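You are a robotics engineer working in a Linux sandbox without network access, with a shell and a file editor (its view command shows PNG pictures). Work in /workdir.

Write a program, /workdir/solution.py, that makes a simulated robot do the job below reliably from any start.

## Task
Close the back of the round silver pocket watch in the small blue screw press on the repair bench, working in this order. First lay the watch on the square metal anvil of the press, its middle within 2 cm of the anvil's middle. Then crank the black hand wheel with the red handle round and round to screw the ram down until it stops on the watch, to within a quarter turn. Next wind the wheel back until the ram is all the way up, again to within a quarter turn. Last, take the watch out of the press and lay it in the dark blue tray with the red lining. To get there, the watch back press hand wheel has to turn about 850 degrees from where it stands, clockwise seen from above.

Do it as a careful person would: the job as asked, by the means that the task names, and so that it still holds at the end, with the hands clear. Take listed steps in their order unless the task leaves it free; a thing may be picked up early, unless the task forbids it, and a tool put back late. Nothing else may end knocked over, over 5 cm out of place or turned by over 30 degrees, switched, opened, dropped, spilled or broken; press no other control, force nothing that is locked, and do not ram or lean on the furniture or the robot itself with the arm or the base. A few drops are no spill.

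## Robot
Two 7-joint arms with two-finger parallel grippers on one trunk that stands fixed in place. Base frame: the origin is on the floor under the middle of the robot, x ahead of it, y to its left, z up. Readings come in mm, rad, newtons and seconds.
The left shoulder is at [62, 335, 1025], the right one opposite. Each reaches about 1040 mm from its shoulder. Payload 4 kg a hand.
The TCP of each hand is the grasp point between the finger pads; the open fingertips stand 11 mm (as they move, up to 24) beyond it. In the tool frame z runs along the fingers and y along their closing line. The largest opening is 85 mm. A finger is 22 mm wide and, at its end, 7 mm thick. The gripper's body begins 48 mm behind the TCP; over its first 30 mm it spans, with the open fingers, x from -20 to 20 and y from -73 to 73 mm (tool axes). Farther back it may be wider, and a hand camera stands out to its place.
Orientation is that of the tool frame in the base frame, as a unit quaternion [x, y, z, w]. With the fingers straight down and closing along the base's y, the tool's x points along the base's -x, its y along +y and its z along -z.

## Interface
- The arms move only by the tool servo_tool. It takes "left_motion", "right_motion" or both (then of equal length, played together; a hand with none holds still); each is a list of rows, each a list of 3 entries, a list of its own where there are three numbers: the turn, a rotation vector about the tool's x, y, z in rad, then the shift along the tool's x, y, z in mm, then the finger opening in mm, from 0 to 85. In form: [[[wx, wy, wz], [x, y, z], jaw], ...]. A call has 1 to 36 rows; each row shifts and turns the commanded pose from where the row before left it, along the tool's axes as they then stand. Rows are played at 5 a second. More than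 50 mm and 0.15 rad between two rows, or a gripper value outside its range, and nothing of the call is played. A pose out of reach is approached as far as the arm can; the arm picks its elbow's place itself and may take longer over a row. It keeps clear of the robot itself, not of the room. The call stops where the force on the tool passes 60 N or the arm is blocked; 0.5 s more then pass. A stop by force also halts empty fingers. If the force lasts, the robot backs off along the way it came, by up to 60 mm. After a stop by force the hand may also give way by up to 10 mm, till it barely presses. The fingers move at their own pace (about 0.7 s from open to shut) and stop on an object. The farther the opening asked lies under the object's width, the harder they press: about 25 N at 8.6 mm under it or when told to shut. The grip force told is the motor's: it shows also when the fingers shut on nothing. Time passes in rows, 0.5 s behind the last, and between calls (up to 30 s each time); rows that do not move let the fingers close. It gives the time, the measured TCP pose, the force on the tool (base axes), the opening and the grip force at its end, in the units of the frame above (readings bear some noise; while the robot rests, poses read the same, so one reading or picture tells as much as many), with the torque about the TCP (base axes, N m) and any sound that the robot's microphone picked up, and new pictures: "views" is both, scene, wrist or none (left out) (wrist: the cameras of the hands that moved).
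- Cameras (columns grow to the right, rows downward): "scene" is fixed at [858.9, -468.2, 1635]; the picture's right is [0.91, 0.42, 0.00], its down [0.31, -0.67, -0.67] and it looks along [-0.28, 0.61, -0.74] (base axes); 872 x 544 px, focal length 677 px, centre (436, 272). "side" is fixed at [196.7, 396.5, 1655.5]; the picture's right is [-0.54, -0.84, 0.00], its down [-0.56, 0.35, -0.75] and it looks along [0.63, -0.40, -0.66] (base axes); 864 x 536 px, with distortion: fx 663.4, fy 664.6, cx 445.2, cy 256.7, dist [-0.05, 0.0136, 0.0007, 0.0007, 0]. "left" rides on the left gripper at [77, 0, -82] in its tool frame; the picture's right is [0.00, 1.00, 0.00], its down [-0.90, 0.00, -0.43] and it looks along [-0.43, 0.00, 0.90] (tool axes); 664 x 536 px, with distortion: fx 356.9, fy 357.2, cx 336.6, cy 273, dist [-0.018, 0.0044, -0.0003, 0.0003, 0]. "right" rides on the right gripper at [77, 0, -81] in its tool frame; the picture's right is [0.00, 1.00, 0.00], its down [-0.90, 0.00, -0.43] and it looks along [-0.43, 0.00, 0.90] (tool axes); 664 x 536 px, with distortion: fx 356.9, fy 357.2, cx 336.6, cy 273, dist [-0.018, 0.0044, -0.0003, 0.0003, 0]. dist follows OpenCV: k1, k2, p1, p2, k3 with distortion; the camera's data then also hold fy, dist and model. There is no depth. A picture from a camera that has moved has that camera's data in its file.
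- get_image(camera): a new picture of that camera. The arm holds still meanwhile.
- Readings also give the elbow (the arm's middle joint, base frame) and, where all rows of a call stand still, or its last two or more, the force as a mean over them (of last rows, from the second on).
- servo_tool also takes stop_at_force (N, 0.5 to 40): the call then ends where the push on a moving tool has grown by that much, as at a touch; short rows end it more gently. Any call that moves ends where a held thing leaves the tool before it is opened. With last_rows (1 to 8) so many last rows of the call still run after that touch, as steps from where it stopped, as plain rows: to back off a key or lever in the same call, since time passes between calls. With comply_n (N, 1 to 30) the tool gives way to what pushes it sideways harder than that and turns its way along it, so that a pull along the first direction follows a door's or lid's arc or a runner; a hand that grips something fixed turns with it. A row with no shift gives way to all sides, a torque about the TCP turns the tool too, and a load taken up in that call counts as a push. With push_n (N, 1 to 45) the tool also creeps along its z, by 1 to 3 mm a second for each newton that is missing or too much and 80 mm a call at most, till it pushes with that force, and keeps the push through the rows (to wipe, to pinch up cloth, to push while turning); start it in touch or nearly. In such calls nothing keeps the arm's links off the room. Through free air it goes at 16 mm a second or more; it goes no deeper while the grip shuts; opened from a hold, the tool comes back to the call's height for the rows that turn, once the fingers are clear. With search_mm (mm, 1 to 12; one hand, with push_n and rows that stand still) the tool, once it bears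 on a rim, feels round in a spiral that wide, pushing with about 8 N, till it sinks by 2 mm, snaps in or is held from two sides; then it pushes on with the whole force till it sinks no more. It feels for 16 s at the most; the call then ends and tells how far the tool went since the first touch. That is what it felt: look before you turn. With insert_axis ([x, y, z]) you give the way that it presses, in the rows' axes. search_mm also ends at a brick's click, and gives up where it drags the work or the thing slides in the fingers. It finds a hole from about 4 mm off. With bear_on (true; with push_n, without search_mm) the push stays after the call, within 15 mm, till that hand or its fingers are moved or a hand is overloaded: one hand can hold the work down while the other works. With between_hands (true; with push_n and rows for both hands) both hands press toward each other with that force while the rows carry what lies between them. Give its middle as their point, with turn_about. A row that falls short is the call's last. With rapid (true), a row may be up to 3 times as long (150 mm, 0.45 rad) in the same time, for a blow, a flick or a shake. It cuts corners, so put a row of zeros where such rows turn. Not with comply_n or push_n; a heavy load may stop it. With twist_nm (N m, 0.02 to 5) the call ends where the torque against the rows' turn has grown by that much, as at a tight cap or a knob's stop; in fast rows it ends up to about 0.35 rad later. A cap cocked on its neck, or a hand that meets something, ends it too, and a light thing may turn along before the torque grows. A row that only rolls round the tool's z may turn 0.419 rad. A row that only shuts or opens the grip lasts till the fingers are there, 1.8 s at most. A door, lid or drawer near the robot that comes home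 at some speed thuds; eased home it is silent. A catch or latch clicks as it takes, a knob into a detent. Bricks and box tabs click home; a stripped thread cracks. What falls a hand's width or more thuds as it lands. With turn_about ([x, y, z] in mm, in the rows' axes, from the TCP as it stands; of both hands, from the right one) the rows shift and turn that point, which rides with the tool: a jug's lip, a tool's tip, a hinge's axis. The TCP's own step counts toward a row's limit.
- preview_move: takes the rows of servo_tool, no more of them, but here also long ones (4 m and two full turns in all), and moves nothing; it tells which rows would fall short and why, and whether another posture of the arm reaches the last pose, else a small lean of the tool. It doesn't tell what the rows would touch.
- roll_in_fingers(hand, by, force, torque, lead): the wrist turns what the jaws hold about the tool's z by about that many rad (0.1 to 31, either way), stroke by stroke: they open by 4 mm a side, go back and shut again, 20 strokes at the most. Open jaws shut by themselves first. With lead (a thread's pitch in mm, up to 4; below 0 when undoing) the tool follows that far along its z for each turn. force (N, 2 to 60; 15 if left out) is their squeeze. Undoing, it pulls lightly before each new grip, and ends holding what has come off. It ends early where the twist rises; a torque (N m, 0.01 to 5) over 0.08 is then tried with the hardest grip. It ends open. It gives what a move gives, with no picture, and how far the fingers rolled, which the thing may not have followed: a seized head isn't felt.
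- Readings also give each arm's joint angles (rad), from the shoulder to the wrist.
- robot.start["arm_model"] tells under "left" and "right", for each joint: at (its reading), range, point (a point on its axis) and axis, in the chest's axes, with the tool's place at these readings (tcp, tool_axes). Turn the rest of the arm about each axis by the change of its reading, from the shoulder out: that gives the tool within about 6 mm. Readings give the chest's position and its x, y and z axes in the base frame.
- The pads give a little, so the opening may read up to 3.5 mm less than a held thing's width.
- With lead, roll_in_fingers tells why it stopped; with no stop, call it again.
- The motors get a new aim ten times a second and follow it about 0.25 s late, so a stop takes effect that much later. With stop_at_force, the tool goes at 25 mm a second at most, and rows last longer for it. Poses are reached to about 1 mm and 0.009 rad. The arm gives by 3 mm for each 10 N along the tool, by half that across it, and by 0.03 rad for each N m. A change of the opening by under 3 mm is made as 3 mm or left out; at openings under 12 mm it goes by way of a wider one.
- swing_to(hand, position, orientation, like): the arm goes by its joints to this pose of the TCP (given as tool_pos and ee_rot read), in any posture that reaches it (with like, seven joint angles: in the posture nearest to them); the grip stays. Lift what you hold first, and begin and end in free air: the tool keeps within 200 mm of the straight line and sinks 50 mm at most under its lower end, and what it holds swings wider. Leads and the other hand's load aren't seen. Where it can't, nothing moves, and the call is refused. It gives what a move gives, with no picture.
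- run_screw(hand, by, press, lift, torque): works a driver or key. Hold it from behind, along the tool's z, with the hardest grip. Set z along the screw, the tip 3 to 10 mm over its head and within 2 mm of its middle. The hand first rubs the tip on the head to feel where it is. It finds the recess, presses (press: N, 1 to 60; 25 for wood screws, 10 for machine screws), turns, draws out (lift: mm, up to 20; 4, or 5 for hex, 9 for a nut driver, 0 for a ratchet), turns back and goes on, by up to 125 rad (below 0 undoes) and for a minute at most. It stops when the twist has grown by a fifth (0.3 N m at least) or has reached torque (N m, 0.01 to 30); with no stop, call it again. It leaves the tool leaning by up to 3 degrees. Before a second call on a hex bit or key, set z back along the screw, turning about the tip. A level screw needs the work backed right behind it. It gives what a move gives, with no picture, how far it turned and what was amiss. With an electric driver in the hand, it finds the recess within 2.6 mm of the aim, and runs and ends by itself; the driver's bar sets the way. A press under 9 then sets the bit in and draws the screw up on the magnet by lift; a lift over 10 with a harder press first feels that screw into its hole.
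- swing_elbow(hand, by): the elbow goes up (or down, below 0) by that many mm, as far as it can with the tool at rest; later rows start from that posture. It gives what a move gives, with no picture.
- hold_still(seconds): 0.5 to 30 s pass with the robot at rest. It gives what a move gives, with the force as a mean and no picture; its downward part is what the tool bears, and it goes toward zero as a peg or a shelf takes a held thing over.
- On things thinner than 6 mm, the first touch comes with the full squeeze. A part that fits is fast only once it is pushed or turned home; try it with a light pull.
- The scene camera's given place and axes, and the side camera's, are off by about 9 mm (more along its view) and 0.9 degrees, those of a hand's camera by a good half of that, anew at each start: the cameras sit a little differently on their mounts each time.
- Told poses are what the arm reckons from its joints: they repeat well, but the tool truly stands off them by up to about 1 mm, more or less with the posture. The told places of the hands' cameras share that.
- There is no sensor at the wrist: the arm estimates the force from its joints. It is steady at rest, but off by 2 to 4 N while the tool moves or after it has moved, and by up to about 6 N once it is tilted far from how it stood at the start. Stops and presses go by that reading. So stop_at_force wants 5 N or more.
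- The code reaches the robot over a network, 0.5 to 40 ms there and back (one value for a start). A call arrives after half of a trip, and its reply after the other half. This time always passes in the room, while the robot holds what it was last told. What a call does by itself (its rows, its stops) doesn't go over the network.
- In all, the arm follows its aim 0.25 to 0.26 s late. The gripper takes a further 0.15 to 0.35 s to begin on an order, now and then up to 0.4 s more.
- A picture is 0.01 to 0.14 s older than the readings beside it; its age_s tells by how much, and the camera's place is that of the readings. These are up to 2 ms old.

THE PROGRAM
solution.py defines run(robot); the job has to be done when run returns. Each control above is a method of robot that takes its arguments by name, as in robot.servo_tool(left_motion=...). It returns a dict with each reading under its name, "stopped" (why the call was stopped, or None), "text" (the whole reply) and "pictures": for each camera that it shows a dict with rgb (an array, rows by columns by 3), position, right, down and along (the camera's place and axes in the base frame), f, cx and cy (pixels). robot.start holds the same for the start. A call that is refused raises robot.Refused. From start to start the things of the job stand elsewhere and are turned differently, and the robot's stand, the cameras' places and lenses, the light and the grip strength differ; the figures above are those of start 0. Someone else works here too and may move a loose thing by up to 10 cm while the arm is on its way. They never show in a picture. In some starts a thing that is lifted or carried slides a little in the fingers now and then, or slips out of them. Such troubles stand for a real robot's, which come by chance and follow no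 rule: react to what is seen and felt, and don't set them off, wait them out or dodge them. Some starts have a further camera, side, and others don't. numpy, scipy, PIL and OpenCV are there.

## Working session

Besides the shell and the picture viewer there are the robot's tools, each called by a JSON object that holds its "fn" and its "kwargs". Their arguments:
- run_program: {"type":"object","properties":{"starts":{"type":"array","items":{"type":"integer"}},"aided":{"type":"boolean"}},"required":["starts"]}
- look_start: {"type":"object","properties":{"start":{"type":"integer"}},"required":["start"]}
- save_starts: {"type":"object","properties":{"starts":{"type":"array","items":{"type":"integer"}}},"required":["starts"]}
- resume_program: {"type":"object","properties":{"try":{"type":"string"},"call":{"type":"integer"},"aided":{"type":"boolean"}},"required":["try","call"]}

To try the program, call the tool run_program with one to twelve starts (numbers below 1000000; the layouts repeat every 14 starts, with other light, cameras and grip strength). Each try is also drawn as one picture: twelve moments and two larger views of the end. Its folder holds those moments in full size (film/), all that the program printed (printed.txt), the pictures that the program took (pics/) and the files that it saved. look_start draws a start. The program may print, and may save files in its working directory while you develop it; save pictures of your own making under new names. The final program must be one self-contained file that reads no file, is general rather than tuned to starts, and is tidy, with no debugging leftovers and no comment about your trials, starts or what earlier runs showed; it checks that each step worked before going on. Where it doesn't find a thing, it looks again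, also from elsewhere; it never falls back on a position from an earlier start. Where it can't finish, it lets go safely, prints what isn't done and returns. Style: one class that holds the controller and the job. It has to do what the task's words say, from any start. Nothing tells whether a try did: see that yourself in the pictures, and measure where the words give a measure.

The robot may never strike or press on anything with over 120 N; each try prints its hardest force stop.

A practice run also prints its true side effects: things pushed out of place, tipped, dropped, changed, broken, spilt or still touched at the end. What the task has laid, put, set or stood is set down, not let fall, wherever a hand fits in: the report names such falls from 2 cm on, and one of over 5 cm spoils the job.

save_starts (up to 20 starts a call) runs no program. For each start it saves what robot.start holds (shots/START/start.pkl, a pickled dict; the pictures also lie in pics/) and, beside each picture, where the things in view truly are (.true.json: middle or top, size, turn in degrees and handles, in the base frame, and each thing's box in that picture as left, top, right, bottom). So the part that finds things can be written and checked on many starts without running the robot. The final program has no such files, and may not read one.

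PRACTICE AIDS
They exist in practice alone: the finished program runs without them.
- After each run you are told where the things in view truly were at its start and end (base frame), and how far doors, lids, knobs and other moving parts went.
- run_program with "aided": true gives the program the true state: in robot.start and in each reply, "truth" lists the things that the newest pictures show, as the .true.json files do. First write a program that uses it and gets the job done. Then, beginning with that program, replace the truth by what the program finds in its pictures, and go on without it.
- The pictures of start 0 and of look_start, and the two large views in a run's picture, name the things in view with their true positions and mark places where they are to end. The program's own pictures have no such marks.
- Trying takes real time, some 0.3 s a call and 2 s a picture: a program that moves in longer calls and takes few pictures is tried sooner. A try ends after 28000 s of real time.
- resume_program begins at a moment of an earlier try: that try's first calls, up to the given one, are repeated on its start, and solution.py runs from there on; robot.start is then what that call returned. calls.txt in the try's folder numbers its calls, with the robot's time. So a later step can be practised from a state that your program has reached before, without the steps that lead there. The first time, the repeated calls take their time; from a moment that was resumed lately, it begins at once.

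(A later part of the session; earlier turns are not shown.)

```bash
cd /workdir/dev && wc -l p1.py p2.py p3.py p4.py p5.py tail.py harness.py && cat p1.py p2.py
```

```text
  152 p1.py
  119 p2.py
  179 p3.py
  446 p4.py
  174 p5.py
    4 tail.py
   34 harness.py
 1108 total
"""Close the back of the silver pocket watch in the screw press, then lay it in the tray.

Lengths are in mm and angles in rad. A pose is a pair (position, axes). A heading is a level
direction; a tilt is how far the fingers lean toward it from straight down, hand camera on top.
"""
from itertools import product
from types import SimpleNamespace

import cv2
import numpy as np
from scipy.optimize import least_squares
from scipy.spatial.transform import Rotation

DEG = np.pi / 180
UP = np.array([0.0, 0.0, 1.0])
HANDS = ("left", "right")
OUT_OF_REACH = "out of reach"

# The press, from the middle of the anvil's top: x toward the column, z up.
ANVIL_HALF, ANVIL_HEIGHT = 35.0, 28.0
BASE = ((-51.7, -56.5, -28.0), (119.5, 56.5, -13.0))
COLUMN = ((50.0, -23.0, -12.0), (96.0, 23.0, 145.0))
HEAD = ((-24.0, -23.0, 85.0), (60.0, 23.0, 140.0))
LABEL = ((-24.4, 20.0, 93.0), (-24.4, -20.0, 93.0), (-24.4, -20.0, 127.5), (-24.4, 20.0, 127.5))
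RAM_RADIUS, RAM_LOW = 20.0, 37.0
WHEEL_RADIUS, WHEEL_LOW, WHEEL_HIGH = 49.5, 155.0, 164.7
CRANK_RADIUS, HANDLE_RADIUS, HANDLE_TOP = 40.0, 9.0, 214.0

TURN_DOWN = 850 * DEG

WATCH_WIDTH, FACE_RADIUS, FACE_HEIGHT, BELT_RADIUS, BELT_HEIGHT = 47.5, 20.2, 16.3, 24.2, 11.5
BOW_REACH, BOW_RADII, BOW_HEIGHT = 36.5, (5.7, 8.0), 7.5
LINING_HALF, LINING_HEIGHT, RIM_WIDTH, RIM_HEIGHT = np.array([74.0, 54.0]), 4.0, 6.0, 20.0

UPPER_ARM, FOREARM, WRIST_TO_TCP = 421.0, 314.0, 310.0
# On the bench the hand's underside must clear low things; in the press its camera must clear the wheel.
BENCH_TILT, PRESS_TILT, CRANK_TILT = 55 * DEG, 63 * DEG, 68 * DEG
JAW_WIDE, JAW_AROUND_WATCH, JAW_ON_WATCH, JAW_AROUND_HANDLE, JAW_ON_HANDLE = 85, 62, 32, 42, 15
CARRY_HEIGHT, HOVER, SAFE_HEIGHT, STAND_OFF = ANVIL_HEIGHT + 11, 110.0, 250.0, 115.0
MAP_CELL = 4.0
MAP_X, MAP_Y = np.arange(-400, 200, MAP_CELL), np.arange(-700, 700, MAP_CELL)


def wrap(angle):
    return (angle + np.pi) % (2 * np.pi) - np.pi


def unit(vector):
    return vector / np.linalg.norm(vector, axis=-1, keepdims=True)


def ramp(value, zero, one):
    return np.clip((value - zero) / (one - zero), 0, 1)


def level(heading):
    """Level unit vectors for one heading or an array of them."""
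    return np.stack([np.cos(heading), np.sin(heading), np.zeros_like(heading)], -1)


def bearing(vector):
    return np.arctan2(vector[..., 1], vector[..., 0])


def turn(rotation_vector):
    return cv2.Rodrigues(np.asarray(rotation_vector, float))[0]


def turn_of(matrix):
    return Rotation.from_matrix(matrix).as_rotvec()


def ring(radius, height, count):
    return radius * level(np.arange(count) * 2 * np.pi / count) + height * UP


def lattice(xs, ys, zs):
    return np.stack(np.meshgrid(xs, ys, zs, indexing="ij"), -1).reshape(-1, 3).astype(float)


def make_view(picture, mount):
    """A picture's camera data and colour maps. `mount` corrects the camera's told place."""
    rgb = cv2.GaussianBlur(np.asarray(picture["rgb"], np.float32), (0, 0), 0.8)
    log = np.log(rgb + 8)
    r, g, b = np.moveaxis(log, 2, 0)
    return SimpleNamespace(
        rgb=rgb, log=log, mount=mount,
        eye=np.array(picture["position"], float),
        axes=np.column_stack([picture["right"], picture["down"], picture["along"]]),
        focal=np.array([picture["f"], picture.get("fy", picture["f"])]),
        centre=np.array([picture["cx"], picture["cy"]]) - 0.5,
        dist=picture.get("dist", np.zeros(5)),
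        blue=ramp(b - r, 0.0, 0.25) * ramp(b - g, 0.0, 0.2),
        red=ramp(r - g, 0.35, 0.5) * ramp(r - 3 * g + 2 * b, 0.05, 0.25),
        black=ramp(rgb.max(2), 125, 95) * ramp(np.abs(r - b), 0.5, 0.3))


def project(view, points):
    """Pixel coordinates of base-frame points; far outside for points the camera can't see."""
    local = ((points - view.eye) @ view.axes - view.mount[:3]) @ turn(view.mount[3:])
    x, y = np.moveaxis(np.clip(local[..., :2] / np.maximum(local[..., 2:], 1e-3), -2, 2), -1, 0)
    k1, k2, p1, p2, k3 = view.dist
    r2 = x * x + y * y
    gain = 1 + r2 * (k1 + r2 * (k2 + r2 * k3))
    bent = [x * gain + 2 * p1 * x * y + p2 * (r2 + 2 * x * x),
            y * gain + 2 * p2 * x * y + p1 * (r2 + 2 * y * y)]
    return np.stack(bent, -1) * view.focal + view.centre


def sample(image, pixels):
    """Interpolated image values at an array of pixel coordinates; zero outside the image."""
    count = pixels.size // 2
    sheet = np.resize(pixels.astype(np.float32), (count // 512 + 1, 512, 2))
    values = cv2.remap(image, sheet, None, cv2.INTER_LINEAR).reshape(-1, *image.shape[2:])
    return values[:count].reshape(pixels.shape[:-1] + image.shape[2:])


def press_likeness(view, middles, yaw):
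    """How well (up to 1) the colours of a view fit a press at each of some anvil middles."""
    def share(image, points):
        return sample(image, project(view, middles[:, None] + points @ turn(yaw * UP).T))
    frame = np.vstack([lattice([-44, -10, 20, 55, 90], [-49, 49], [-18]),
                       lattice([-45, 113], [-25, 0, 25], [-18]), lattice([-14, 30], [-17, 17], [98]),
                       lattice([88], [-16, 16], [15, 70, 130])])
    other = np.vstack([lattice([-26, 10], [-27, 27], [0]), lattice([-40, 20, 80], [-66, 66], [-20]),
                       lattice([-62, 131], [-45, 45], [-20]), lattice([108], [0], [70, 130])])
    handle = share(view.red, ring(CRANK_RADIUS, 176, 18)) + share(view.red, ring(CRANK_RADIUS, 213, 18))
    wheel = (share(view.black, ring(WHEEL_RADIUS - 6, WHEEL_HIGH - 5, 12))
             - 0.6 * share(view.black, ring(WHEEL_RADIUS + 10, WHEEL_HIGH - 5, 12))).mean(1)
    body = share(view.blue, frame).mean(1) - 0.7 * share(view.blue, other).mean(1)
    return 0.55 * body + 0.3 * wheel + 0.075 * handle.max(1)


def search_press(views):
    """The rough anvil middle and yaw that fit the views best, and the best single likeness."""
    middles = lattice(np.arange(0, 1200, 12), np.arange(-1100, 1100, 12), np.arange(820, 941, 20))
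    hint = np.zeros(len(middles))
    for view in views:
        blue, black, red = (sample(cv2.GaussianBlur(image, (0, 0), blur), project(view, middles + z * UP))
                            for image, blur, z in ((view.blue, 20, 10), (view.black, 7, 160),
                                                   (view.red, 20, 195)))
        hint += np.minimum(blue, 0.35) * black * np.minimum(red, 0.03)
    middles = middles[np.argsort(-hint)[:1500]]
    yaws = np.arange(-120, 121, 15) * DEG
    for step in (6, 3, 1.5):
        scores = np.array([[press_likeness(view, middles, yaw) for view in views] for yaw in yaws])
        total = (np.maximum(scores, 0) ** 2).sum(1)
        i, j = np.unravel_index(total.argmax(), total.shape)
        best = middles[j], yaws[i], scores[i, :, j].max()
        span = np.arange(-3, 4) * step
        middles, yaws = middles[j] + lattice(span, span, span), yaws[i] + span * DEG
    return best


def tool_axes(heading, tilt):
    z = level(heading) * np.sin(tilt) - UP * np.cos(tilt)
    x = level(heading) * np.cos(tilt) + UP * np.sin(tilt)
    return np.column_stack([x, np.cross(z, x), z])


def shifted(pose, back=0.0, up=0.0):
    """The pose drawn back against its heading and raised."""
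    return pose[0] - back * level(bearing(pose[1][:, 2])) + up * UP, pose[1]


def watch_pose(foot, heading, tilt):
    """The pose whose lower fingertip corners pinch a watch that rests on the point `foot`."""
    axes = tool_axes(heading, tilt)
    return foot + 4 * level(heading) + 2 * UP - axes @ [-11, 0, 21], axes


def looking_pose(target, heading, tilt, distance):
    axes = tool_axes(heading, tilt)
    return target - axes @ (np.array([77, 0, -82]) + distance * np.array([-0.43, 0, 0.9])), axes


def subdivide(poses, step, step_turn):
    """The straight path through some poses, in steps of limited length."""
    path = [poses[0]]
    for (p0, axes0), (p1, axes1) in zip(poses, poses[1:]):
        swing = turn_of(axes0.T @ axes1)
        count = int(max(np.linalg.norm(p1 - p0) / step, np.linalg.norm(swing) / step_turn)) + 1
        path += [(p0 + (p1 - p0) * t, axes0 @ turn(swing * t)) for t in np.arange(1, count + 1) / count]
    return path


def finger_points(jaw):
    """Points on the +y finger and its links, in the tool frame."""
    tip, y = np.interp(jaw, [16, 48, 66, 85], [24, 21, 17, 11]), jaw / 2
    return np.vstack([lattice([-11, 11], [y, y + 7], [tip]),
                      lattice([-11, 11], [y, y + 13], [tip - 10, tip - 22, tip - 34]),
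                      lattice([-19, 19], [y, y + 27], [tip - 46]),
                      lattice([-19, 19], [15, 40, 56 + 0.2 * jaw], [-55, -70, -88])])


def hand_points(jaw):
    """Points on the whole hand with its camera and wrist, in the tool frame."""
    fingers = finger_points(jaw)
    boxes = [lattice([-55], [-18, 0, 18], [-84, -102, -120]), lattice([85], [-16, 16], [-84]),
             lattice([60, 95], [-16, 0, 16], [-104]), lattice([45, 78], [-50, 0, 50], [-142])]
    barrel = [ring(38 if z > -170 else 48, z, 8) for z in range(-105, -360, -40)]
    return np.vstack([fingers, fingers * [1, -1, 1], *boxes, *barrel])


def press_distance(points):
    """Signed distance from points in the press frame to the press, without its handle."""
    anvil = ((-ANVIL_HALF, -ANVIL_HALF, -ANVIL_HEIGHT), (ANVIL_HALF, ANVIL_HALF, 0))
    gaps = [np.maximum(low - points, points - high) for low, high in (BASE, COLUMN, HEAD, anvil)]
    out, z = np.hypot(points[..., 0], points[..., 1]), points[..., 2]
    for radius, low, high in ((WHEEL_RADIUS, WHEEL_LOW, WHEEL_HIGH), (RAM_RADIUS, RAM_LOW, WHEEL_LOW)):
        gaps.append(np.stack([out - radius, np.maximum(low - z, z - high)], -1))
    return np.min([np.linalg.norm(np.maximum(gap, 0), axis=-1) + np.minimum(gap.max(-1), 0)
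                   for gap in gaps], axis=0)


def make_arm(start, hand):
    model, chest = start["arm_model"][hand], np.array(start["chest position"])
    return SimpleNamespace(
        at=np.array(model["at"]), limits=np.array(model["range"]), axes=unit(np.array(model["axis"])),
        points=model["point"] + chest, shoulder=model["point"][1] + chest,
        tcp=model["tcp"] + chest, tool=np.transpose(model["tool_axes"]))


def forward(arm, joints):
    """The tool's pose, and a point on each joint's axis with its direction."""
    rotation, shift, points, axes = np.eye(3), np.zeros(3), [], []
    for point, axis, angle in zip(arm.points, arm.axes, joints - arm.at):
        points.append(rotation @ point + shift)
        axes.append(rotation @ axis)
        rotation = rotation @ turn(axis * angle)
        shift = points[-1] - rotation @ point
    return rotation @ arm.tcp + shift, rotation @ arm.tool, np.array(points), np.array(axes)


def postures(arm, pose):
    """Joint angles that reach a pose: elbow up at several leans, with either wrist flip."""
    reach = pose[0] - WRIST_TO_TCP * pose[1][:, 2] - arm.shoulder
    length, line = np.linalg.norm(reach), unit(reach)
    if not 250 < length < UPPER_ARM + FOREARM - 5:
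        return
    lift = np.arccos((UPPER_ARM ** 2 + length ** 2 - FOREARM ** 2) / (2 * UPPER_ARM * length))
    side = -np.sign(arm.axes[0, 2])
    for lean in side * np.array([0, -0.4, 0.4, -0.8]):
        hinge = turn(line * lean) @ unit(np.cross(UP, line))
        upper = turn(-hinge * lift) @ line
        frames = [np.column_stack([np.cross(hinge, link), hinge, link])
                  for link in (upper, unit(reach - UPPER_ARM * upper))]
        triples = [Rotation.from_matrix(matrix).as_euler("ZYZ")
                   for matrix in (frames[0], frames[1].T @ pose[1] @ turn(np.pi * UP))]
        shoulders, wrists = ([angles, wrap(angles * [1, -1, 1] + [np.pi, 0, np.pi])] for angles in triples)
        shoulder = min(shoulders, key=lambda angles: abs(angles[2]))
        bend = np.arccos(frames[0][:, 2] @ frames[1][:, 2])
        for wrist in wrists:
            yield np.r_[shoulder, bend, wrist] * [-side, 1, side, 1, side, 1, side]


def leeway(arm, joints, poses):
    """The least room (rad) left to the joints when the arm servos through poses; below 0 it can't."""
    least = np.inf
    for position, axes in subdivide([forward(arm, joints)[:2], *poses], 15, 0.06):
        for _ in range(2):
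            tcp, tool, points, hinges = forward(arm, joints)
            miss = np.r_[(position - tcp) / 300, turn_of(axes @ tool.T)]
            jacobian = np.vstack([np.cross(hinges, tcp - points).T / 300, hinges.T])
            joints = joints + jacobian.T @ np.linalg.solve(jacobian @ jacobian.T + 1e-4 * np.eye(6), miss)
        room = np.minimum(joints - arm.limits[:, 0], arm.limits[:, 1] - joints).min() - 0.1
        elbow_up = (points[3, 2] - min(points[1, 2], points[5, 2]) - 20) / 150
        least = min(least, room, elbow_up, 2 - 100 * np.linalg.norm(miss))
        if least < -0.5:
            break
    return least
```

```bash
cd /workdir/dev && cat p3.py
```

```text
def border(corners, count):
    """Short strokes (pairs of points) along a polygon's sides, clear of its corners."""
    corners = np.asarray(corners, float)
    sides = np.roll(corners, -1, 0) - corners
    points = corners[:, None] + sides[:, None] * np.linspace(0.05, 0.95, count + 2)[1:-1, None]
    return np.stack([points, points + unit(sides)[:, None]], 2).reshape(-1, 2, 3)


def rectangle(x0, y0, x1, y1, z=0.0):
    return np.array([[x0, y0, z], [x1, y0, z], [x1, y1, z], [x0, y1, z]], float)


def press_edges(eye):
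    """Strokes along the outlines of the press as seen from a point in its frame, with their colours.

    Outlines run counterclockwise; a colour weighs log RGB so that it is greater inside.
    """
    groups = [(border(LABEL, 5), (1, 0, 0))]
    for strokes, near, far, colour in (
            (border(rectangle(-ANVIL_HALF, -ANVIL_HALF, ANVIL_HALF, ANVIL_HALF), 8), 0, 0, (1, 0, -0.7)),
            (border(rectangle(*BASE[0][:2], *BASE[1][:2]), 8), -23, -13, (-1, 0, 1)),
            (border(ring(WHEEL_RADIUS, 0, 36), 1), WHEEL_LOW, WHEEL_HIGH, (-0.3, -0.4, -0.3))):
        facing = np.cross(strokes[:, 1] - strokes[:, 0], eye - strokes[:, 0])[:, 2:] < 0
        strokes[..., 2] = np.where(facing, near, far)
        groups.append((strokes, colour))
    strokes = np.vstack([strokes for strokes, _ in groups])
    colours = np.vstack([[colour] * len(strokes) for strokes, colour in groups])
    rays = strokes[:, :1] + unit(eye - strokes[:, :1]) * np.arange(6, 260, 4)[:, None]
    seen = press_distance(rays).min(1) > 0
    return strokes[seen], colours[seen]


def finger_edges():
    """Strokes round the light strip and under the dark pad of each wide open finger, in the tool frame."""
    inner, outer, back, tip = 45.3, 50.5, -25.7, 9.5
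    strip = border([[11, inner, back], [11, outer, back], [11, outer, tip], [11, inner, tip]], 4)
    pad = border([[-11.6, 43.8, tip], [-11.6, 43.8, back]], 4)[:4]
    strokes = np.vstack([strip, pad])
    colours = np.repeat([0.33, -0.33], [len(strip), len(pad)])[:, None] * np.ones(3)
    return np.vstack([strokes, strokes[:, ::-1] * [1, -1, 1]]), np.vstack([colours, colours])


def across(view, strokes):
    """The pixels of some strokes and the outward normals there."""
    pixels = project(view, strokes)
    return pixels[..., 0, :], unit(pixels[..., 1, :] - pixels[..., 0, :] + 1e-9)[..., ::-1] * [-1, 1]


def find_edges(view, strokes, colours, reach):
    """Where the picture has each stroke's edge, within `reach` pixels, and its weighted normal."""
    pixels, normals = across(view, strokes)
    steps = np.arange(-reach - 1, reach + 1.1, 0.25)
    values = sample(view.rgb, pixels[:, None] + normals[:, None] * steps[:, None])
    profile = (values / (values.mean(1, keepdims=True) + 8) * colours[:, None]).sum(2)
    fall, steps = profile[:, :-8] - profile[:, 8:], steps[4:-4]
    best = steps[(fall * (1 - 0.4 * (steps / reach) ** 2)).argmax(1)]
    near = np.maximum(fall, 1e-6) ** 3 * (np.abs(steps - best[:, None]) <= 2)
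    found = pixels + normals * ((near * steps).sum(1) / near.sum(1))[:, None]
    return found, normals * ramp(fall.max(1), 0.08, 0.25)[:, None]


def search_mount(view):
    """Shift a hand camera's told place to where the fingers fit its picture best."""
    strokes, colours = finger_edges()
    strokes = view.pose[0] + strokes @ view.pose[1].T
    for step in (2.0, 0.6):
        span = np.arange(-8, 9) * step
        shifts = lattice(span, span, 1.5 * span)
        pixels, normals = across(view, strokes - (shifts @ view.axes.T)[:, None, None])
        light = cv2.GaussianBlur(view.log[..., 2], (0, 0), 1.5 * step)
        fall = sample(light, pixels - 3 * step * normals) - sample(light, pixels + 3 * step * normals)
        view.mount[:3] += shifts[np.tanh(3 * fall * colours[:, 2]).sum(1).argmax()]


def fit_press(views, anvil, yaw):
    """Fit the press and the hand camera's mount (in place) to the edges in some views.

    Gives the anvil's middle, the yaw, and the share of the press's edges that were matched.
    """
    mount = views[0].mount
    finger_strokes, finger_colours = finger_edges()
    fingers = [view.pose[0] + finger_strokes @ view.pose[1].T for view in views]
    presses = [press_edges((view.eye - anvil) @ turn(yaw * UP)) for view in views]

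    def strokes(x):
        mount[:] = x[4:]
        return [np.vstack([finger, x[:3] + press[0] @ turn(x[3] * UP).T]) for finger, press in zip(fingers, presses)]

    def misses(x):
        return [((project(view, model[:, 0]) - found) * normals).sum(1)
                for view, model, (found, normals) in zip(views, strokes(x), edges)]

    x = np.r_[anvil, yaw, mount]
    for reach in (12, 8, 5, 3, 2.5):
        edges = [find_edges(view, model, np.vstack([finger_colours, press[1]]), reach)
                 for view, model, press in zip(views, strokes(x), presses)]
        x = least_squares(lambda x: np.concatenate([*misses(x), x[4:7] / 10, x[7:] / DEG]), x,
                          loss="cauchy", f_scale=reach / 5, x_scale="jac").x
    matched = [((np.abs(miss) < 1.2) & normals.any(1))[len(finger_strokes):].mean()
               for miss, (_, normals) in zip(misses(x), edges)]
    return x[:3], x[3], np.mean(matched)


def cover(view, bodies, margin):
    """A picture-sized mask: 0 where some convex bodies (sets of points) are, 1 elsewhere."""
    free = np.ones(view.rgb.shape[:2], np.float32)
    for body in bodies:
        hull = cv2.convexHull(project(view, body).astype(np.int32))
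        cv2.fillConvexPoly(free, hull, 0)
        cv2.polylines(free, [hull], True, 0, 2 * margin)
    return free


def hand_view(picture, mount, pose, gap):
    """A hand camera's view, with what the fingers leave free and the way its edges run."""
    view = make_view(picture, mount)
    finger = finger_points(gap)
    parts = [part * [1, side, 1] for part in (finger[:16], finger[12:20], finger[16:]) for side in (1, -1)]
    parts.append(lattice([-38, 38], [-40, 40], [-75, -66]))
    view.pose, view.free = pose, cover(view, [pose[0] + part @ pose[1].T for part in parts], 5)
    gy, gx = np.gradient(view.log, axis=(0, 1))
    weight = view.free / ((gx * gx + gy * gy).sum(2) + 0.04 ** 2)
    view.grain = np.dstack([(gx * gx - gy * gy).sum(2), (2 * gx * gy).sum(2)]) * weight[..., None]
    return view


def alignment(view, strokes):
    """How well (up to 1) edges in the picture run along sets of strokes."""
    pixels, normals = across(view, strokes)
    (x, y), grain = np.moveaxis(normals, -1, 0), sample(view.grain, pixels)
    return (grain[..., 0] * (x * x - y * y) + grain[..., 1] * 2 * x * y).mean(-1)


def spots_in_view(view, height):
    """Points at a height, about two pixels apart all over the picture."""
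    rows, columns = view.free.shape
    rays = lattice(*[(np.arange(0, size, 2) - centre) / focal
                     for size, centre, focal in zip((columns, rows), view.centre, view.focal)], [1]) @ view.axes.T
    rays = rays[unit(rays)[:, 2] < -0.5]
    return view.eye + rays * (height - view.eye[2]) / rays[:, 2:]


def tint(view, points):
    """Log ratios of red to green and of green to blue."""
    return -np.diff(sample(view.log, project(view, points)))


def roundness(view, feet):
    """How well the picture shows the two circles of a watch that rests on each of some points."""
    face, belt = (alignment(view, feet[:, None, None] + border(ring(radius, height, 24), 1))
                  for radius, height in ((FACE_RADIUS, FACE_HEIGHT), (BELT_RADIUS, BELT_HEIGHT)))
    return 0.7 * face + 0.3 * belt


def roundest(view, foot, reach):
    """The point near `foot`, and level with it, where a watch fits best, and its roundness."""
    for span in (np.arange(-reach, reach + 1.0), np.linspace(-1, 1, 9)):
        feet = foot + lattice(span, span, [0])
        scores = roundness(view, feet)
        foot = feet[scores.argmax()]
    return foot, scores.max()


def bow_direction(view, foot):
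    """The heading from a watch's middle to the ring on its crown; None where that doesn't show."""
    headings = np.arange(0, 360, 1.5) * DEG
    strokes = np.vstack([border(ring(radius, BOW_HEIGHT, 16), 1) for radius in BOW_RADII])
    scores = alignment(view, (foot + BOW_REACH * level(headings))[:, None, None] + strokes)
    return headings[scores.argmax()] if scores.max() > 0.25 else None


def rectangle_cover(evidence, half, yaw):
    """For each cell of a map, the sum over a turned rectangle round it, as a share of its area."""
    span = np.arange(-24, 25) * MAP_CELL
    local = (lattice(span, span, [0]) @ turn(yaw * UP))[:, :2]
    kernel = ramp((np.abs(local) - half).max(1), 2, -8).reshape(len(span), -1)
    return cv2.filter2D(evidence, -1, kernel / kernel.sum(), borderType=cv2.BORDER_CONSTANT)
```

```bash
cd /workdir/dev && cat p4.py
```

```text
class WatchPressJob:
    """Controller and job. A step that can't be done raises RuntimeError."""

    def __init__(self, robot):
        self.robot = robot
        self.state = robot.start
        self.arms = {hand: make_arm(robot.start, hand) for hand in HANDS}
        self.mounts = {hand: np.zeros(6) for hand in HANDS}
        self.palettes = {}
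        self.hand = self.aim = None
        self.jaw = JAW_WIDE
        self.anvil = self.yaw = self.tray = None
        self.views = []
        self.relief = np.zeros((len(MAP_X), len(MAP_Y)), np.float32)
        self.press_heading = None

    # ---- The job ----

    def run(self):
        steps = [("lay the watch on the anvil", self.load_press),
                 ("screw the ram down onto the watch", self.screw_down),
                 ("wind the ram all the way up", self.wind_up),
                 ("lay the watch in the tray", self.unload_press)]
        try:
            self.find_press()
            while steps:
                steps[0][1]()
                print("Done:", steps.pop(0)[0])
        except (RuntimeError, self.robot.Refused) as problem:
            print(f"Stopped: {problem}. Not done:", "; ".join(name for name, _ in steps))
        try:
            self.stand_clear()
        except (RuntimeError, self.robot.Refused) as problem:
            print("The hand is not fully withdrawn:", problem)

    def load_press(self):
        self.find_tray(self.views)
        watch = self.find_watch(self.views)
        for _ in range(8):
            self.carry(watch, self.anvil_options, self.put_on_anvil)
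            watch = self.find_watch()
            if np.linalg.norm(watch.foot - self.anvil) < 13:
                return
        raise RuntimeError("the watch does not lie in the middle of the anvil")

    def screw_down(self):
        turned = self.crank(-1, TURN_DOWN - 90 * DEG, TURN_DOWN + 150 * DEG)
        print(f"The ram stopped after {turned / DEG:.0f} degrees clockwise.")

    def wind_up(self):
        turned = self.crank(1, TURN_DOWN, 2 * TURN_DOWN)
        print(f"The ram reached its top after {turned / DEG:.0f} degrees back.")
        self.withdraw()

    def unload_press(self):
        self.travel(shifted(watch_pose(self.anvil, self.press_heading, PRESS_TILT), STAND_OFF, 10))
        watch = self.find_watch()
        for _ in range(8):
            self.carry(watch, self.tray_options, self.put_in_tray)
            watch = self.find_watch()
            self.find_tray()
            if self.tray_distance(watch.foot) < 3 - WATCH_WIDTH / 2:
                return
        raise RuntimeError("the watch does not lie in the tray")

    def stand_clear(self):
        if self.holds(WATCH_WIDTH):
            self.set_down(self.bench)
        self.withdraw()
        self.rise()
        self.fold(self.joints()[4:])

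    # ---- Carrying the watch ----

    def carry(self, watch, goal_options, put):
        """One try at moving the watch. It ends with an empty hand, however far it got."""
        hand, grasp, goal = self.plan_carry(watch, goal_options)
        self.use_hand(hand)
        self.travel(self.entry(grasp), [grasp, self.carrying(grasp), self.carrying(goal), goal, self.entry(goal)])
        if self.pick(watch, grasp):
            put(goal)
        if self.holds(WATCH_WIDTH):
            self.move(self.route(self.carrying(grasp)), step=20)
            self.set_down(self.bench)
        self.withdraw()

    def pick(self, watch, grasp):
        """Close in on the watch, looking again on the way, and lift it. Tells whether it is held."""
        near = shifted(grasp, 60, 8) if self.in_press(grasp) else shifted(grasp, up=24)
        for pose in (self.entry(grasp), near):
            self.move([pose], JAW_AROUND_WATCH, step=20)
            seen = self.see_watch([self.look()])
            if seen is None or np.linalg.norm(seen.foot - watch.foot) > 8:
                return False
        if self.bow_cost(seen, grasp) > self.bow_cost(watch, grasp) + 8:
            return False
        grasp = (grasp[0] + seen.foot - watch.foot, grasp[1])
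        self.move([shifted(grasp, up=8 if self.in_press(grasp) else 18), grasp], step=4, force=9)
        if np.linalg.norm(self.pose()[0] - grasp[0]) > 4:
            return False
        self.set_jaw(JAW_ON_WATCH)
        if not self.holds(WATCH_WIDTH):
            self.set_jaw(min(JAW_WIDE, max(JAW_AROUND_WATCH, self.read("finger_gap") + 10)))
            return False
        out = self.carrying(grasp)
        stopped = self.move([shifted(grasp, up=out[0][2] - grasp[0][2]), out], step=8, force=15)
        return not stopped and self.holds(WATCH_WIDTH)

    def put_on_anvil(self, goal):
        if self.move(self.route(self.carrying(goal)), step=20) or not self.holds(WATCH_WIDTH):
            return
        goal = shifted(goal, back=np.clip(self.slide_in_fingers(), -2, 12))
        lift = self.aim[0][2] - goal[0][2]
        if self.move([shifted(goal, 70, lift), shifted(goal, 0, lift)], step=5, force=10):
            if self.holds(WATCH_WIDTH):
                self.move([shifted(goal, STAND_OFF, lift)], step=10)
        else:
            self.set_down(self.anvil[2])
        self.press_heading = bearing(goal[1][:, 2])

    def put_in_tray(self, goal):
        """Look at the tray from before it and from over it, and follow it if it has been moved."""
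        back = 60
        for _ in range(7):
            if self.move(self.route(shifted(self.carrying(goal), back)), step=20) or not self.holds(WATCH_WIDTH):
                return
            view = self.look()
            view.free *= cover(view, [self.held_foot() + ring(BELT_RADIUS, BELT_HEIGHT, 16)], 8)
            tray = self.see_tray([view], 0.06)
            if tray is None:
                return
            if tray is not self.tray:
                self.tray, back = tray, 60
                goal = self.rank(self.hand, self.tray_options())[0][1]
            elif back:
                back = 0
            else:
                self.set_down(self.bench + LINING_HEIGHT)
                return

    def set_down(self, height):
        """Lower the watch until it touches, at about the given height, and let go."""
        drop = self.held_foot()[2] - height
        if self.move([shifted(self.aim, up=-drop - 2)], step=2, force=6) == OUT_OF_REACH:
            raise RuntimeError("the arm can't lower the watch")
        self.set_jaw(JAW_AROUND_WATCH)

    def withdraw(self):
        """Draw the open hand back from the press, or up from the bench."""
        if self.jaw < JAW_AROUND_HANDLE:
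            self.set_jaw(JAW_AROUND_WATCH)
        if self.in_press(self.aim):
            ahead = (self.anvil - self.aim[0]) @ level(bearing(self.aim[1][:, 2]))
            self.move([shifted(self.aim, up=7), shifted(self.aim, STAND_OFF + 10 - ahead, 11)], step=12)
        elif self.aim[0][2] < self.bench + HOVER:
            self.move([shifted(self.aim, up=self.bench + HOVER + 25 - self.aim[0][2])], step=15)

    def in_press(self, pose):
        return np.linalg.norm((pose[0] - self.anvil)[:2]) < 72

    def entry(self, pose):
        """Where the empty hand waits before, and goes after, working at a pose."""
        return shifted(pose, STAND_OFF, 10) if self.in_press(pose) else shifted(pose, up=HOVER)

    def carrying(self, pose):
        """Where the hand holds the watch, just higher than the anvil, before or after a pose."""
        height = self.bench + CARRY_HEIGHT + 22
        return shifted(pose, 105 * self.in_press(pose), height - pose[0][2])

    # ---- Cranking ----

    def crank(self, sense, least, most):
        """Turn the wheel (1: counterclockwise) to its stop, which must lie within the given turns."""
        if not self.holds(2 * HANDLE_RADIUS):
            self.face_wheel()
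        angle, turned, stalls = self.handle_angle(), 0.0, 0
        fresh = True
        while turned < most:
            if fresh:
                self.grip_handle(angle)
            stroke = (40 if fresh else 120) * DEG
            arc = angle + sense * np.linspace(0, stroke, int(stroke / (7 * DEG)) + 1)[1:]
            stopped = self.move([self.crank_pose(a, self.aim[1]) for a in arc], force=17, loaded=True)
            gain = wrap(sense * (self.handle_angle() - angle))
            angle, turned = angle + sense * gain, turned + gain
            if fresh and gain < 12 * DEG:
                if turned > least and self.holds(2 * HANDLE_RADIUS):
                    return turned
                stalls += 1
                if stalls > 3:
                    raise RuntimeError(f"the wheel sticks after {turned / DEG:.0f} degrees")
            fresh = bool(stopped) or gain < stroke - 25 * DEG or not self.holds(2 * HANDLE_RADIUS)
        raise RuntimeError(f"the wheel has met no stop in {turned / DEG:.0f} degrees")

    def crank_pose(self, angle, axes):
        """The hand's pose for a handle angle.

        The handle is fixed to the wheel, so it rolls along a pad while it is pulled or pushed.
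        The hand's round is stretched along the fingers to keep up with that.
        """
        ahead, out = level(bearing(axes[:, 2])), level(angle)
        rolled = 1.2 * HANDLE_RADIUS * (out @ ahead) * ahead
        return self.anvil + (HANDLE_TOP - 18) * UP + CRANK_RADIUS * out + rolled - 4 * axes[:, 2], axes

    def face_wheel(self):
        far = self.rank(self.hand, [(0, self.crank_pose(heading, tool_axes(heading, CRANK_TILT)))
                                    for heading in self.headings()])[0][1]
        round_trip = [self.crank_pose(angle, far[1]) for angle in np.arange(9) * np.pi / 4]
        self.travel(shifted(far, 150), round_trip)

    def grip_handle(self, angle):
        pose = self.crank_pose(angle, self.aim[1])
        self.set_jaw(JAW_AROUND_HANDLE)
        if abs((pose[0] - self.aim[0]) @ pose[1][:, 1]) > 11:
            ahead = (pose[0] - self.aim[0]) @ level(bearing(pose[1][:, 2]))
            self.move([shifted(self.aim, max(0, 55 - ahead)), shifted(pose, 55)], step=15)
        self.move([pose], step=10, force=15)
        self.set_jaw(JAW_ON_HANDLE)

    # ---- Planning ----

    def headings(self):
        return self.yaw + np.arange(-70, 71, 5) * DEG

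    def grasp_options(self, watch):
        inside = self.in_press((watch.foot, None))
        options = []
        for heading in self.headings():
            pose = watch_pose(watch.foot, heading, PRESS_TILT if inside else BENCH_TILT)
            cost = self.bow_cost(watch, pose)
            if inside and self.press_heading is not None:
                cost += 15 * abs(wrap(heading - self.press_heading))
            options.append((cost, pose))
        return options

    def anvil_options(self):
        return [(0, shifted(watch_pose(self.anvil, heading, PRESS_TILT), 2)) for heading in self.headings()]

    def tray_options(self):
        options = []
        for heading, short in product(self.headings(), (0, 20, 40)):
            foot = self.tray.middle - short * level(heading)
            if self.tray_distance(foot) < -32:
                options.append((0.15 * short, watch_pose(foot, heading, BENCH_TILT)))
        return options

    @staticmethod
    def bow_cost(watch, pose):
        """Grows as the watch's bow comes near the fingers' closing line."""
        if watch.bow is None:
            return 0.0
        apart = np.arccos(abs(level(watch.bow) @ pose[1][:, 1]))
        return 3 * ramp(apart, 60 * DEG, 40 * DEG) + 30 * ramp(apart, 42 * DEG, 15 * DEG)

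    def rank(self, hand, options):
        """Options (cost, pose) in the order of their cost with reach and obstacles counted in."""
        shoulder, ranked = self.arms[hand].shoulder, []
        for cost, pose in options:
            heading = bearing(pose[1][:, 2])
            reach = np.linalg.norm(pose[0] - WRIST_TO_TCP * pose[1][:, 2] - shoulder)
            cost += 3 * ramp(reach, 660, 722) + 3 * ramp(reach, 340, 280) + 1000 * (not 275 < reach < 726)
            cost += wrap(heading - self.yaw) ** 2 + wrap(heading - bearing(pose[0] - shoulder)) ** 2
            if cost < 1000:
                cost += self.crowding([self.entry(pose), pose], JAW_AROUND_WATCH)
            ranked.append((cost, pose))
        return sorted(ranked, key=lambda option: option[0])

    def plan_carry(self, watch, goal_options):
        """The hand, the pose to take the watch in and the pose to lay it down in."""
        self.map_bench(watch)
        plans = []
        for hand in HANDS:
            (take, grasp), (lay, goal) = (self.rank(hand, options)[0]
                                          for options in (self.grasp_options(watch), goal_options()))
            plans.append((take + lay + 6 * (hand != self.hand), hand, grasp, goal))
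        cost, *plan = min(plans, key=lambda plan: plan[0])
        if cost >= 1000:
            raise RuntimeError("no hand reaches both the watch and its place")
        return plan

    def crowding(self, poses, jaw):
        """A cost for how far the hand would cut into the press or other things along a path."""
        shape = hand_points(jaw)
        points = np.array([p + shape @ axes.T for p, axes in subdivide(poses, 20, 0.1)])
        local = self.to_press(points)
        press = np.max(np.where(local[..., 2] > 20, 6, 1) - press_distance(local))
        height = points[..., 2] - self.bench
        rim = np.minimum(RIM_HEIGHT + 1 - height, RIM_WIDTH + 1 - abs(self.tray_distance(points) - RIM_WIDTH / 2))
        things = sample(self.relief, self.to_map(points)) - height
        return 4 * np.clip(press, 0, 40) + 2 * rim.max(initial=0) + 0.1 * things.max(initial=0)

    def route(self, goal):
        """A way from the present pose to a goal: straight if that is free, else back or over."""
        rise_cost = 0.15 if self.holds(WATCH_WIDTH) else 0.005
        ways = []
        for back, rise in product((0, 60, 120), (0, 50, 120)):
            way = [shifted(self.aim, back, rise), shifted(goal, back, rise), goal] if back or rise else [goal]
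            ways.append((self.crowding([self.aim, *way], self.jaw + 20) + 0.01 * back + rise_cost * rise, way))
        return min(ways, key=lambda way: way[0])[1]

    # ---- Moving ----

    def read(self, name):
        return self.state[f"{self.hand}_{name}"]

    def pose(self):
        return np.array(self.read("tool_pos")), Rotation.from_quat(self.read("ee_rot")).as_matrix()

    def joints(self):
        return np.array(self.read("joint angles"))

    def holds(self, width):
        return self.jaw < width and -2.0 < self.read("finger_gap") - width < 3.0

    def move(self, poses, jaw=None, step=35, force=None, loaded=False):
        """Servo through poses and tell why the move stopped early, if it did.

        A loaded hand is bent away from its aim, so its measured pose is not taken for the aim.
        """
        self.jaw = self.jaw if jaw is None else jaw
        position, axes = self.pose()
        off = np.linalg.norm(position - self.aim[0]) > 2 or np.linalg.norm(turn_of(axes.T @ self.aim[1])) > 0.015
        if off and not loaded:
            self.aim = position, axes
        path = subdivide([self.aim, *poses], step, 0.1)
        guard = {"stop_at_force": force} if force else {}
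        for first in range(0, len(path) - 1, 36):
            part = path[first:first + 37]
            rows = [[turn_of(axes0.T @ axes1).tolist(), (axes0.T @ (p1 - p0)).tolist(), float(self.jaw)]
                    for (p0, axes0), (p1, axes1) in zip(part, part[1:])]
            self.state = self.robot.servo_tool(**{f"{self.hand}_motion": rows}, **guard)
            short = np.linalg.norm(self.pose()[0] - part[-1][0]) > (35 if loaded else 10)
            if short or self.state["stopped"]:
                self.aim = self.pose()
                return self.state["stopped"] or OUT_OF_REACH
            self.aim = part[-1]
        return None

    def set_jaw(self, jaw):
        self.move([self.aim] * 3, jaw, loaded=True)

    def swing(self, pose, like):
        """Go to a pose by the joints; in two stages where the hand would dip on the way."""
        halfway = (self.joints() + like) / 2
        position, axes = forward(self.arms[self.hand], halfway)[:2]
        dip = min(self.pose()[0][2], pose[0][2]) - position[2]
        stages = [((position + dip * UP, axes), halfway)] if dip > 25 else []
        for (position, axes), joints in [*stages, (pose, like)]:
            self.state = self.robot.swing_to(hand=self.hand, position=position.tolist(), like=joints.tolist(),
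                                             orientation=Rotation.from_matrix(axes).as_quat().tolist())
            self.aim = self.pose()
            if self.state["stopped"]:
                raise RuntimeError("the arm was blocked in a swing")

    def fold(self, wrist):
        """Swing the arm in, high up and with the wrist straight, where its joints are free to spin."""
        arm = self.arms[self.hand]
        toward = bearing(self.anvil - arm.shoulder) * np.sign(arm.axes[0, 2])
        joints = np.array([toward, -0.2, 0, 2.1, wrist[0], 0.08 * np.sign(wrist[1]), wrist[2]])
        self.swing(forward(arm, joints)[:2], joints)

    def raised(self, pose):
        rise = max(0, self.bench + SAFE_HEIGHT - pose[0][2])
        return shifted(pose, min(rise, 30), rise)

    def rise(self):
        self.move([self.raised(self.aim)])

    def best_posture(self, pose, then=()):
        arm = self.arms[self.hand]
        scored = [(min(leeway(arm, joints, then), 0.4) - 0.03 * abs(joints[2]), joints)
                  for joints in postures(arm, pose)]
        return max(scored, key=lambda option: option[0], default=(-np.inf, None))

    def change_posture(self, pose, joints):
        self.rise()
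        if np.abs(joints - self.joints())[2::2].max() > 0.6:
            self.fold(self.joints()[4:])
            self.fold(joints[4:])
        self.swing(pose, joints)

    def travel(self, goal, then=()):
        """Go to a pose in free air, in a posture that can go on through the poses `then`."""
        room = leeway(self.arms[self.hand], self.joints(), [*self.route(goal), *then])
        if room < 0.1:
            better, joints = self.best_posture(self.raised(goal), [goal, *then])
            if better > max(room, -0.15) + 0.1:
                self.change_posture(self.raised(goal), joints)
        return self.move(self.route(goal))

    def use_hand(self, hand):
        """Park the other hand in front of its shoulder, bring this one up and survey the press."""
        if hand == self.hand:
            return
        used, self.hand = self.hand, HANDS[hand == HANDS[0]]
        park = self.arms[self.hand].shoulder + [300, 0, 160], tool_axes(0.0, 0.2) if used else self.pose()[1]
        if used:
            self.change_posture(park, self.best_posture(park)[1])
        else:
            self.swing(park, self.joints())
        self.hand, self.jaw = hand, JAW_WIDE
        self.aim = self.pose()
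        if hand not in self.palettes:
            self.survey()

    # ---- Seeing ----

    @property
    def bench(self):
        return self.anvil[2] - ANVIL_HEIGHT

    def to_press(self, points):
        return (points - self.anvil) @ turn(self.yaw * UP)

    def from_press(self, points):
        return self.anvil + points @ turn(self.yaw * UP).T

    def to_map(self, points):
        return (self.to_press(points)[..., 1::-1] - [MAP_Y[0], MAP_X[0]]) / MAP_CELL

    def tray_distance(self, points):
        """How far points lie outside the tray's lining; below 0 within it."""
        local = (points - self.tray.middle) @ turn(self.tray.yaw * UP)
        return (np.abs(local[..., :2]) - LINING_HALF).max(-1)

    def map_cells(self, height):
        """The cells of the bench map, at a height over the bench."""
        return self.from_press(lattice(MAP_X, MAP_Y, [height - ANVIL_HEIGHT])).reshape(*self.relief.shape, 3)

    def look(self):
        picture = self.robot.get_image(camera=self.hand)["pictures"][self.hand]
        view = hand_view(picture, self.mounts[self.hand], self.pose(), self.read("finger_gap"))
        view.hand = self.hand
        return view

    def overlook(self, target, back, height, tilt=66 * DEG):
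        """Look from `back` before a target and `height` over the bench, the arm in one upright plane."""
        shoulder = self.arms[self.hand].shoulder
        heading = bearing(target - shoulder)
        position = shoulder + np.clip((target - shoulder) @ level(heading) - back, 530, 800) * level(heading)
        pose = np.r_[position[:2], self.bench + height], tool_axes(heading, tilt)
        self.jaw = JAW_WIDE
        self.change_posture(pose, self.best_posture(pose)[1])
        return self.look()
```

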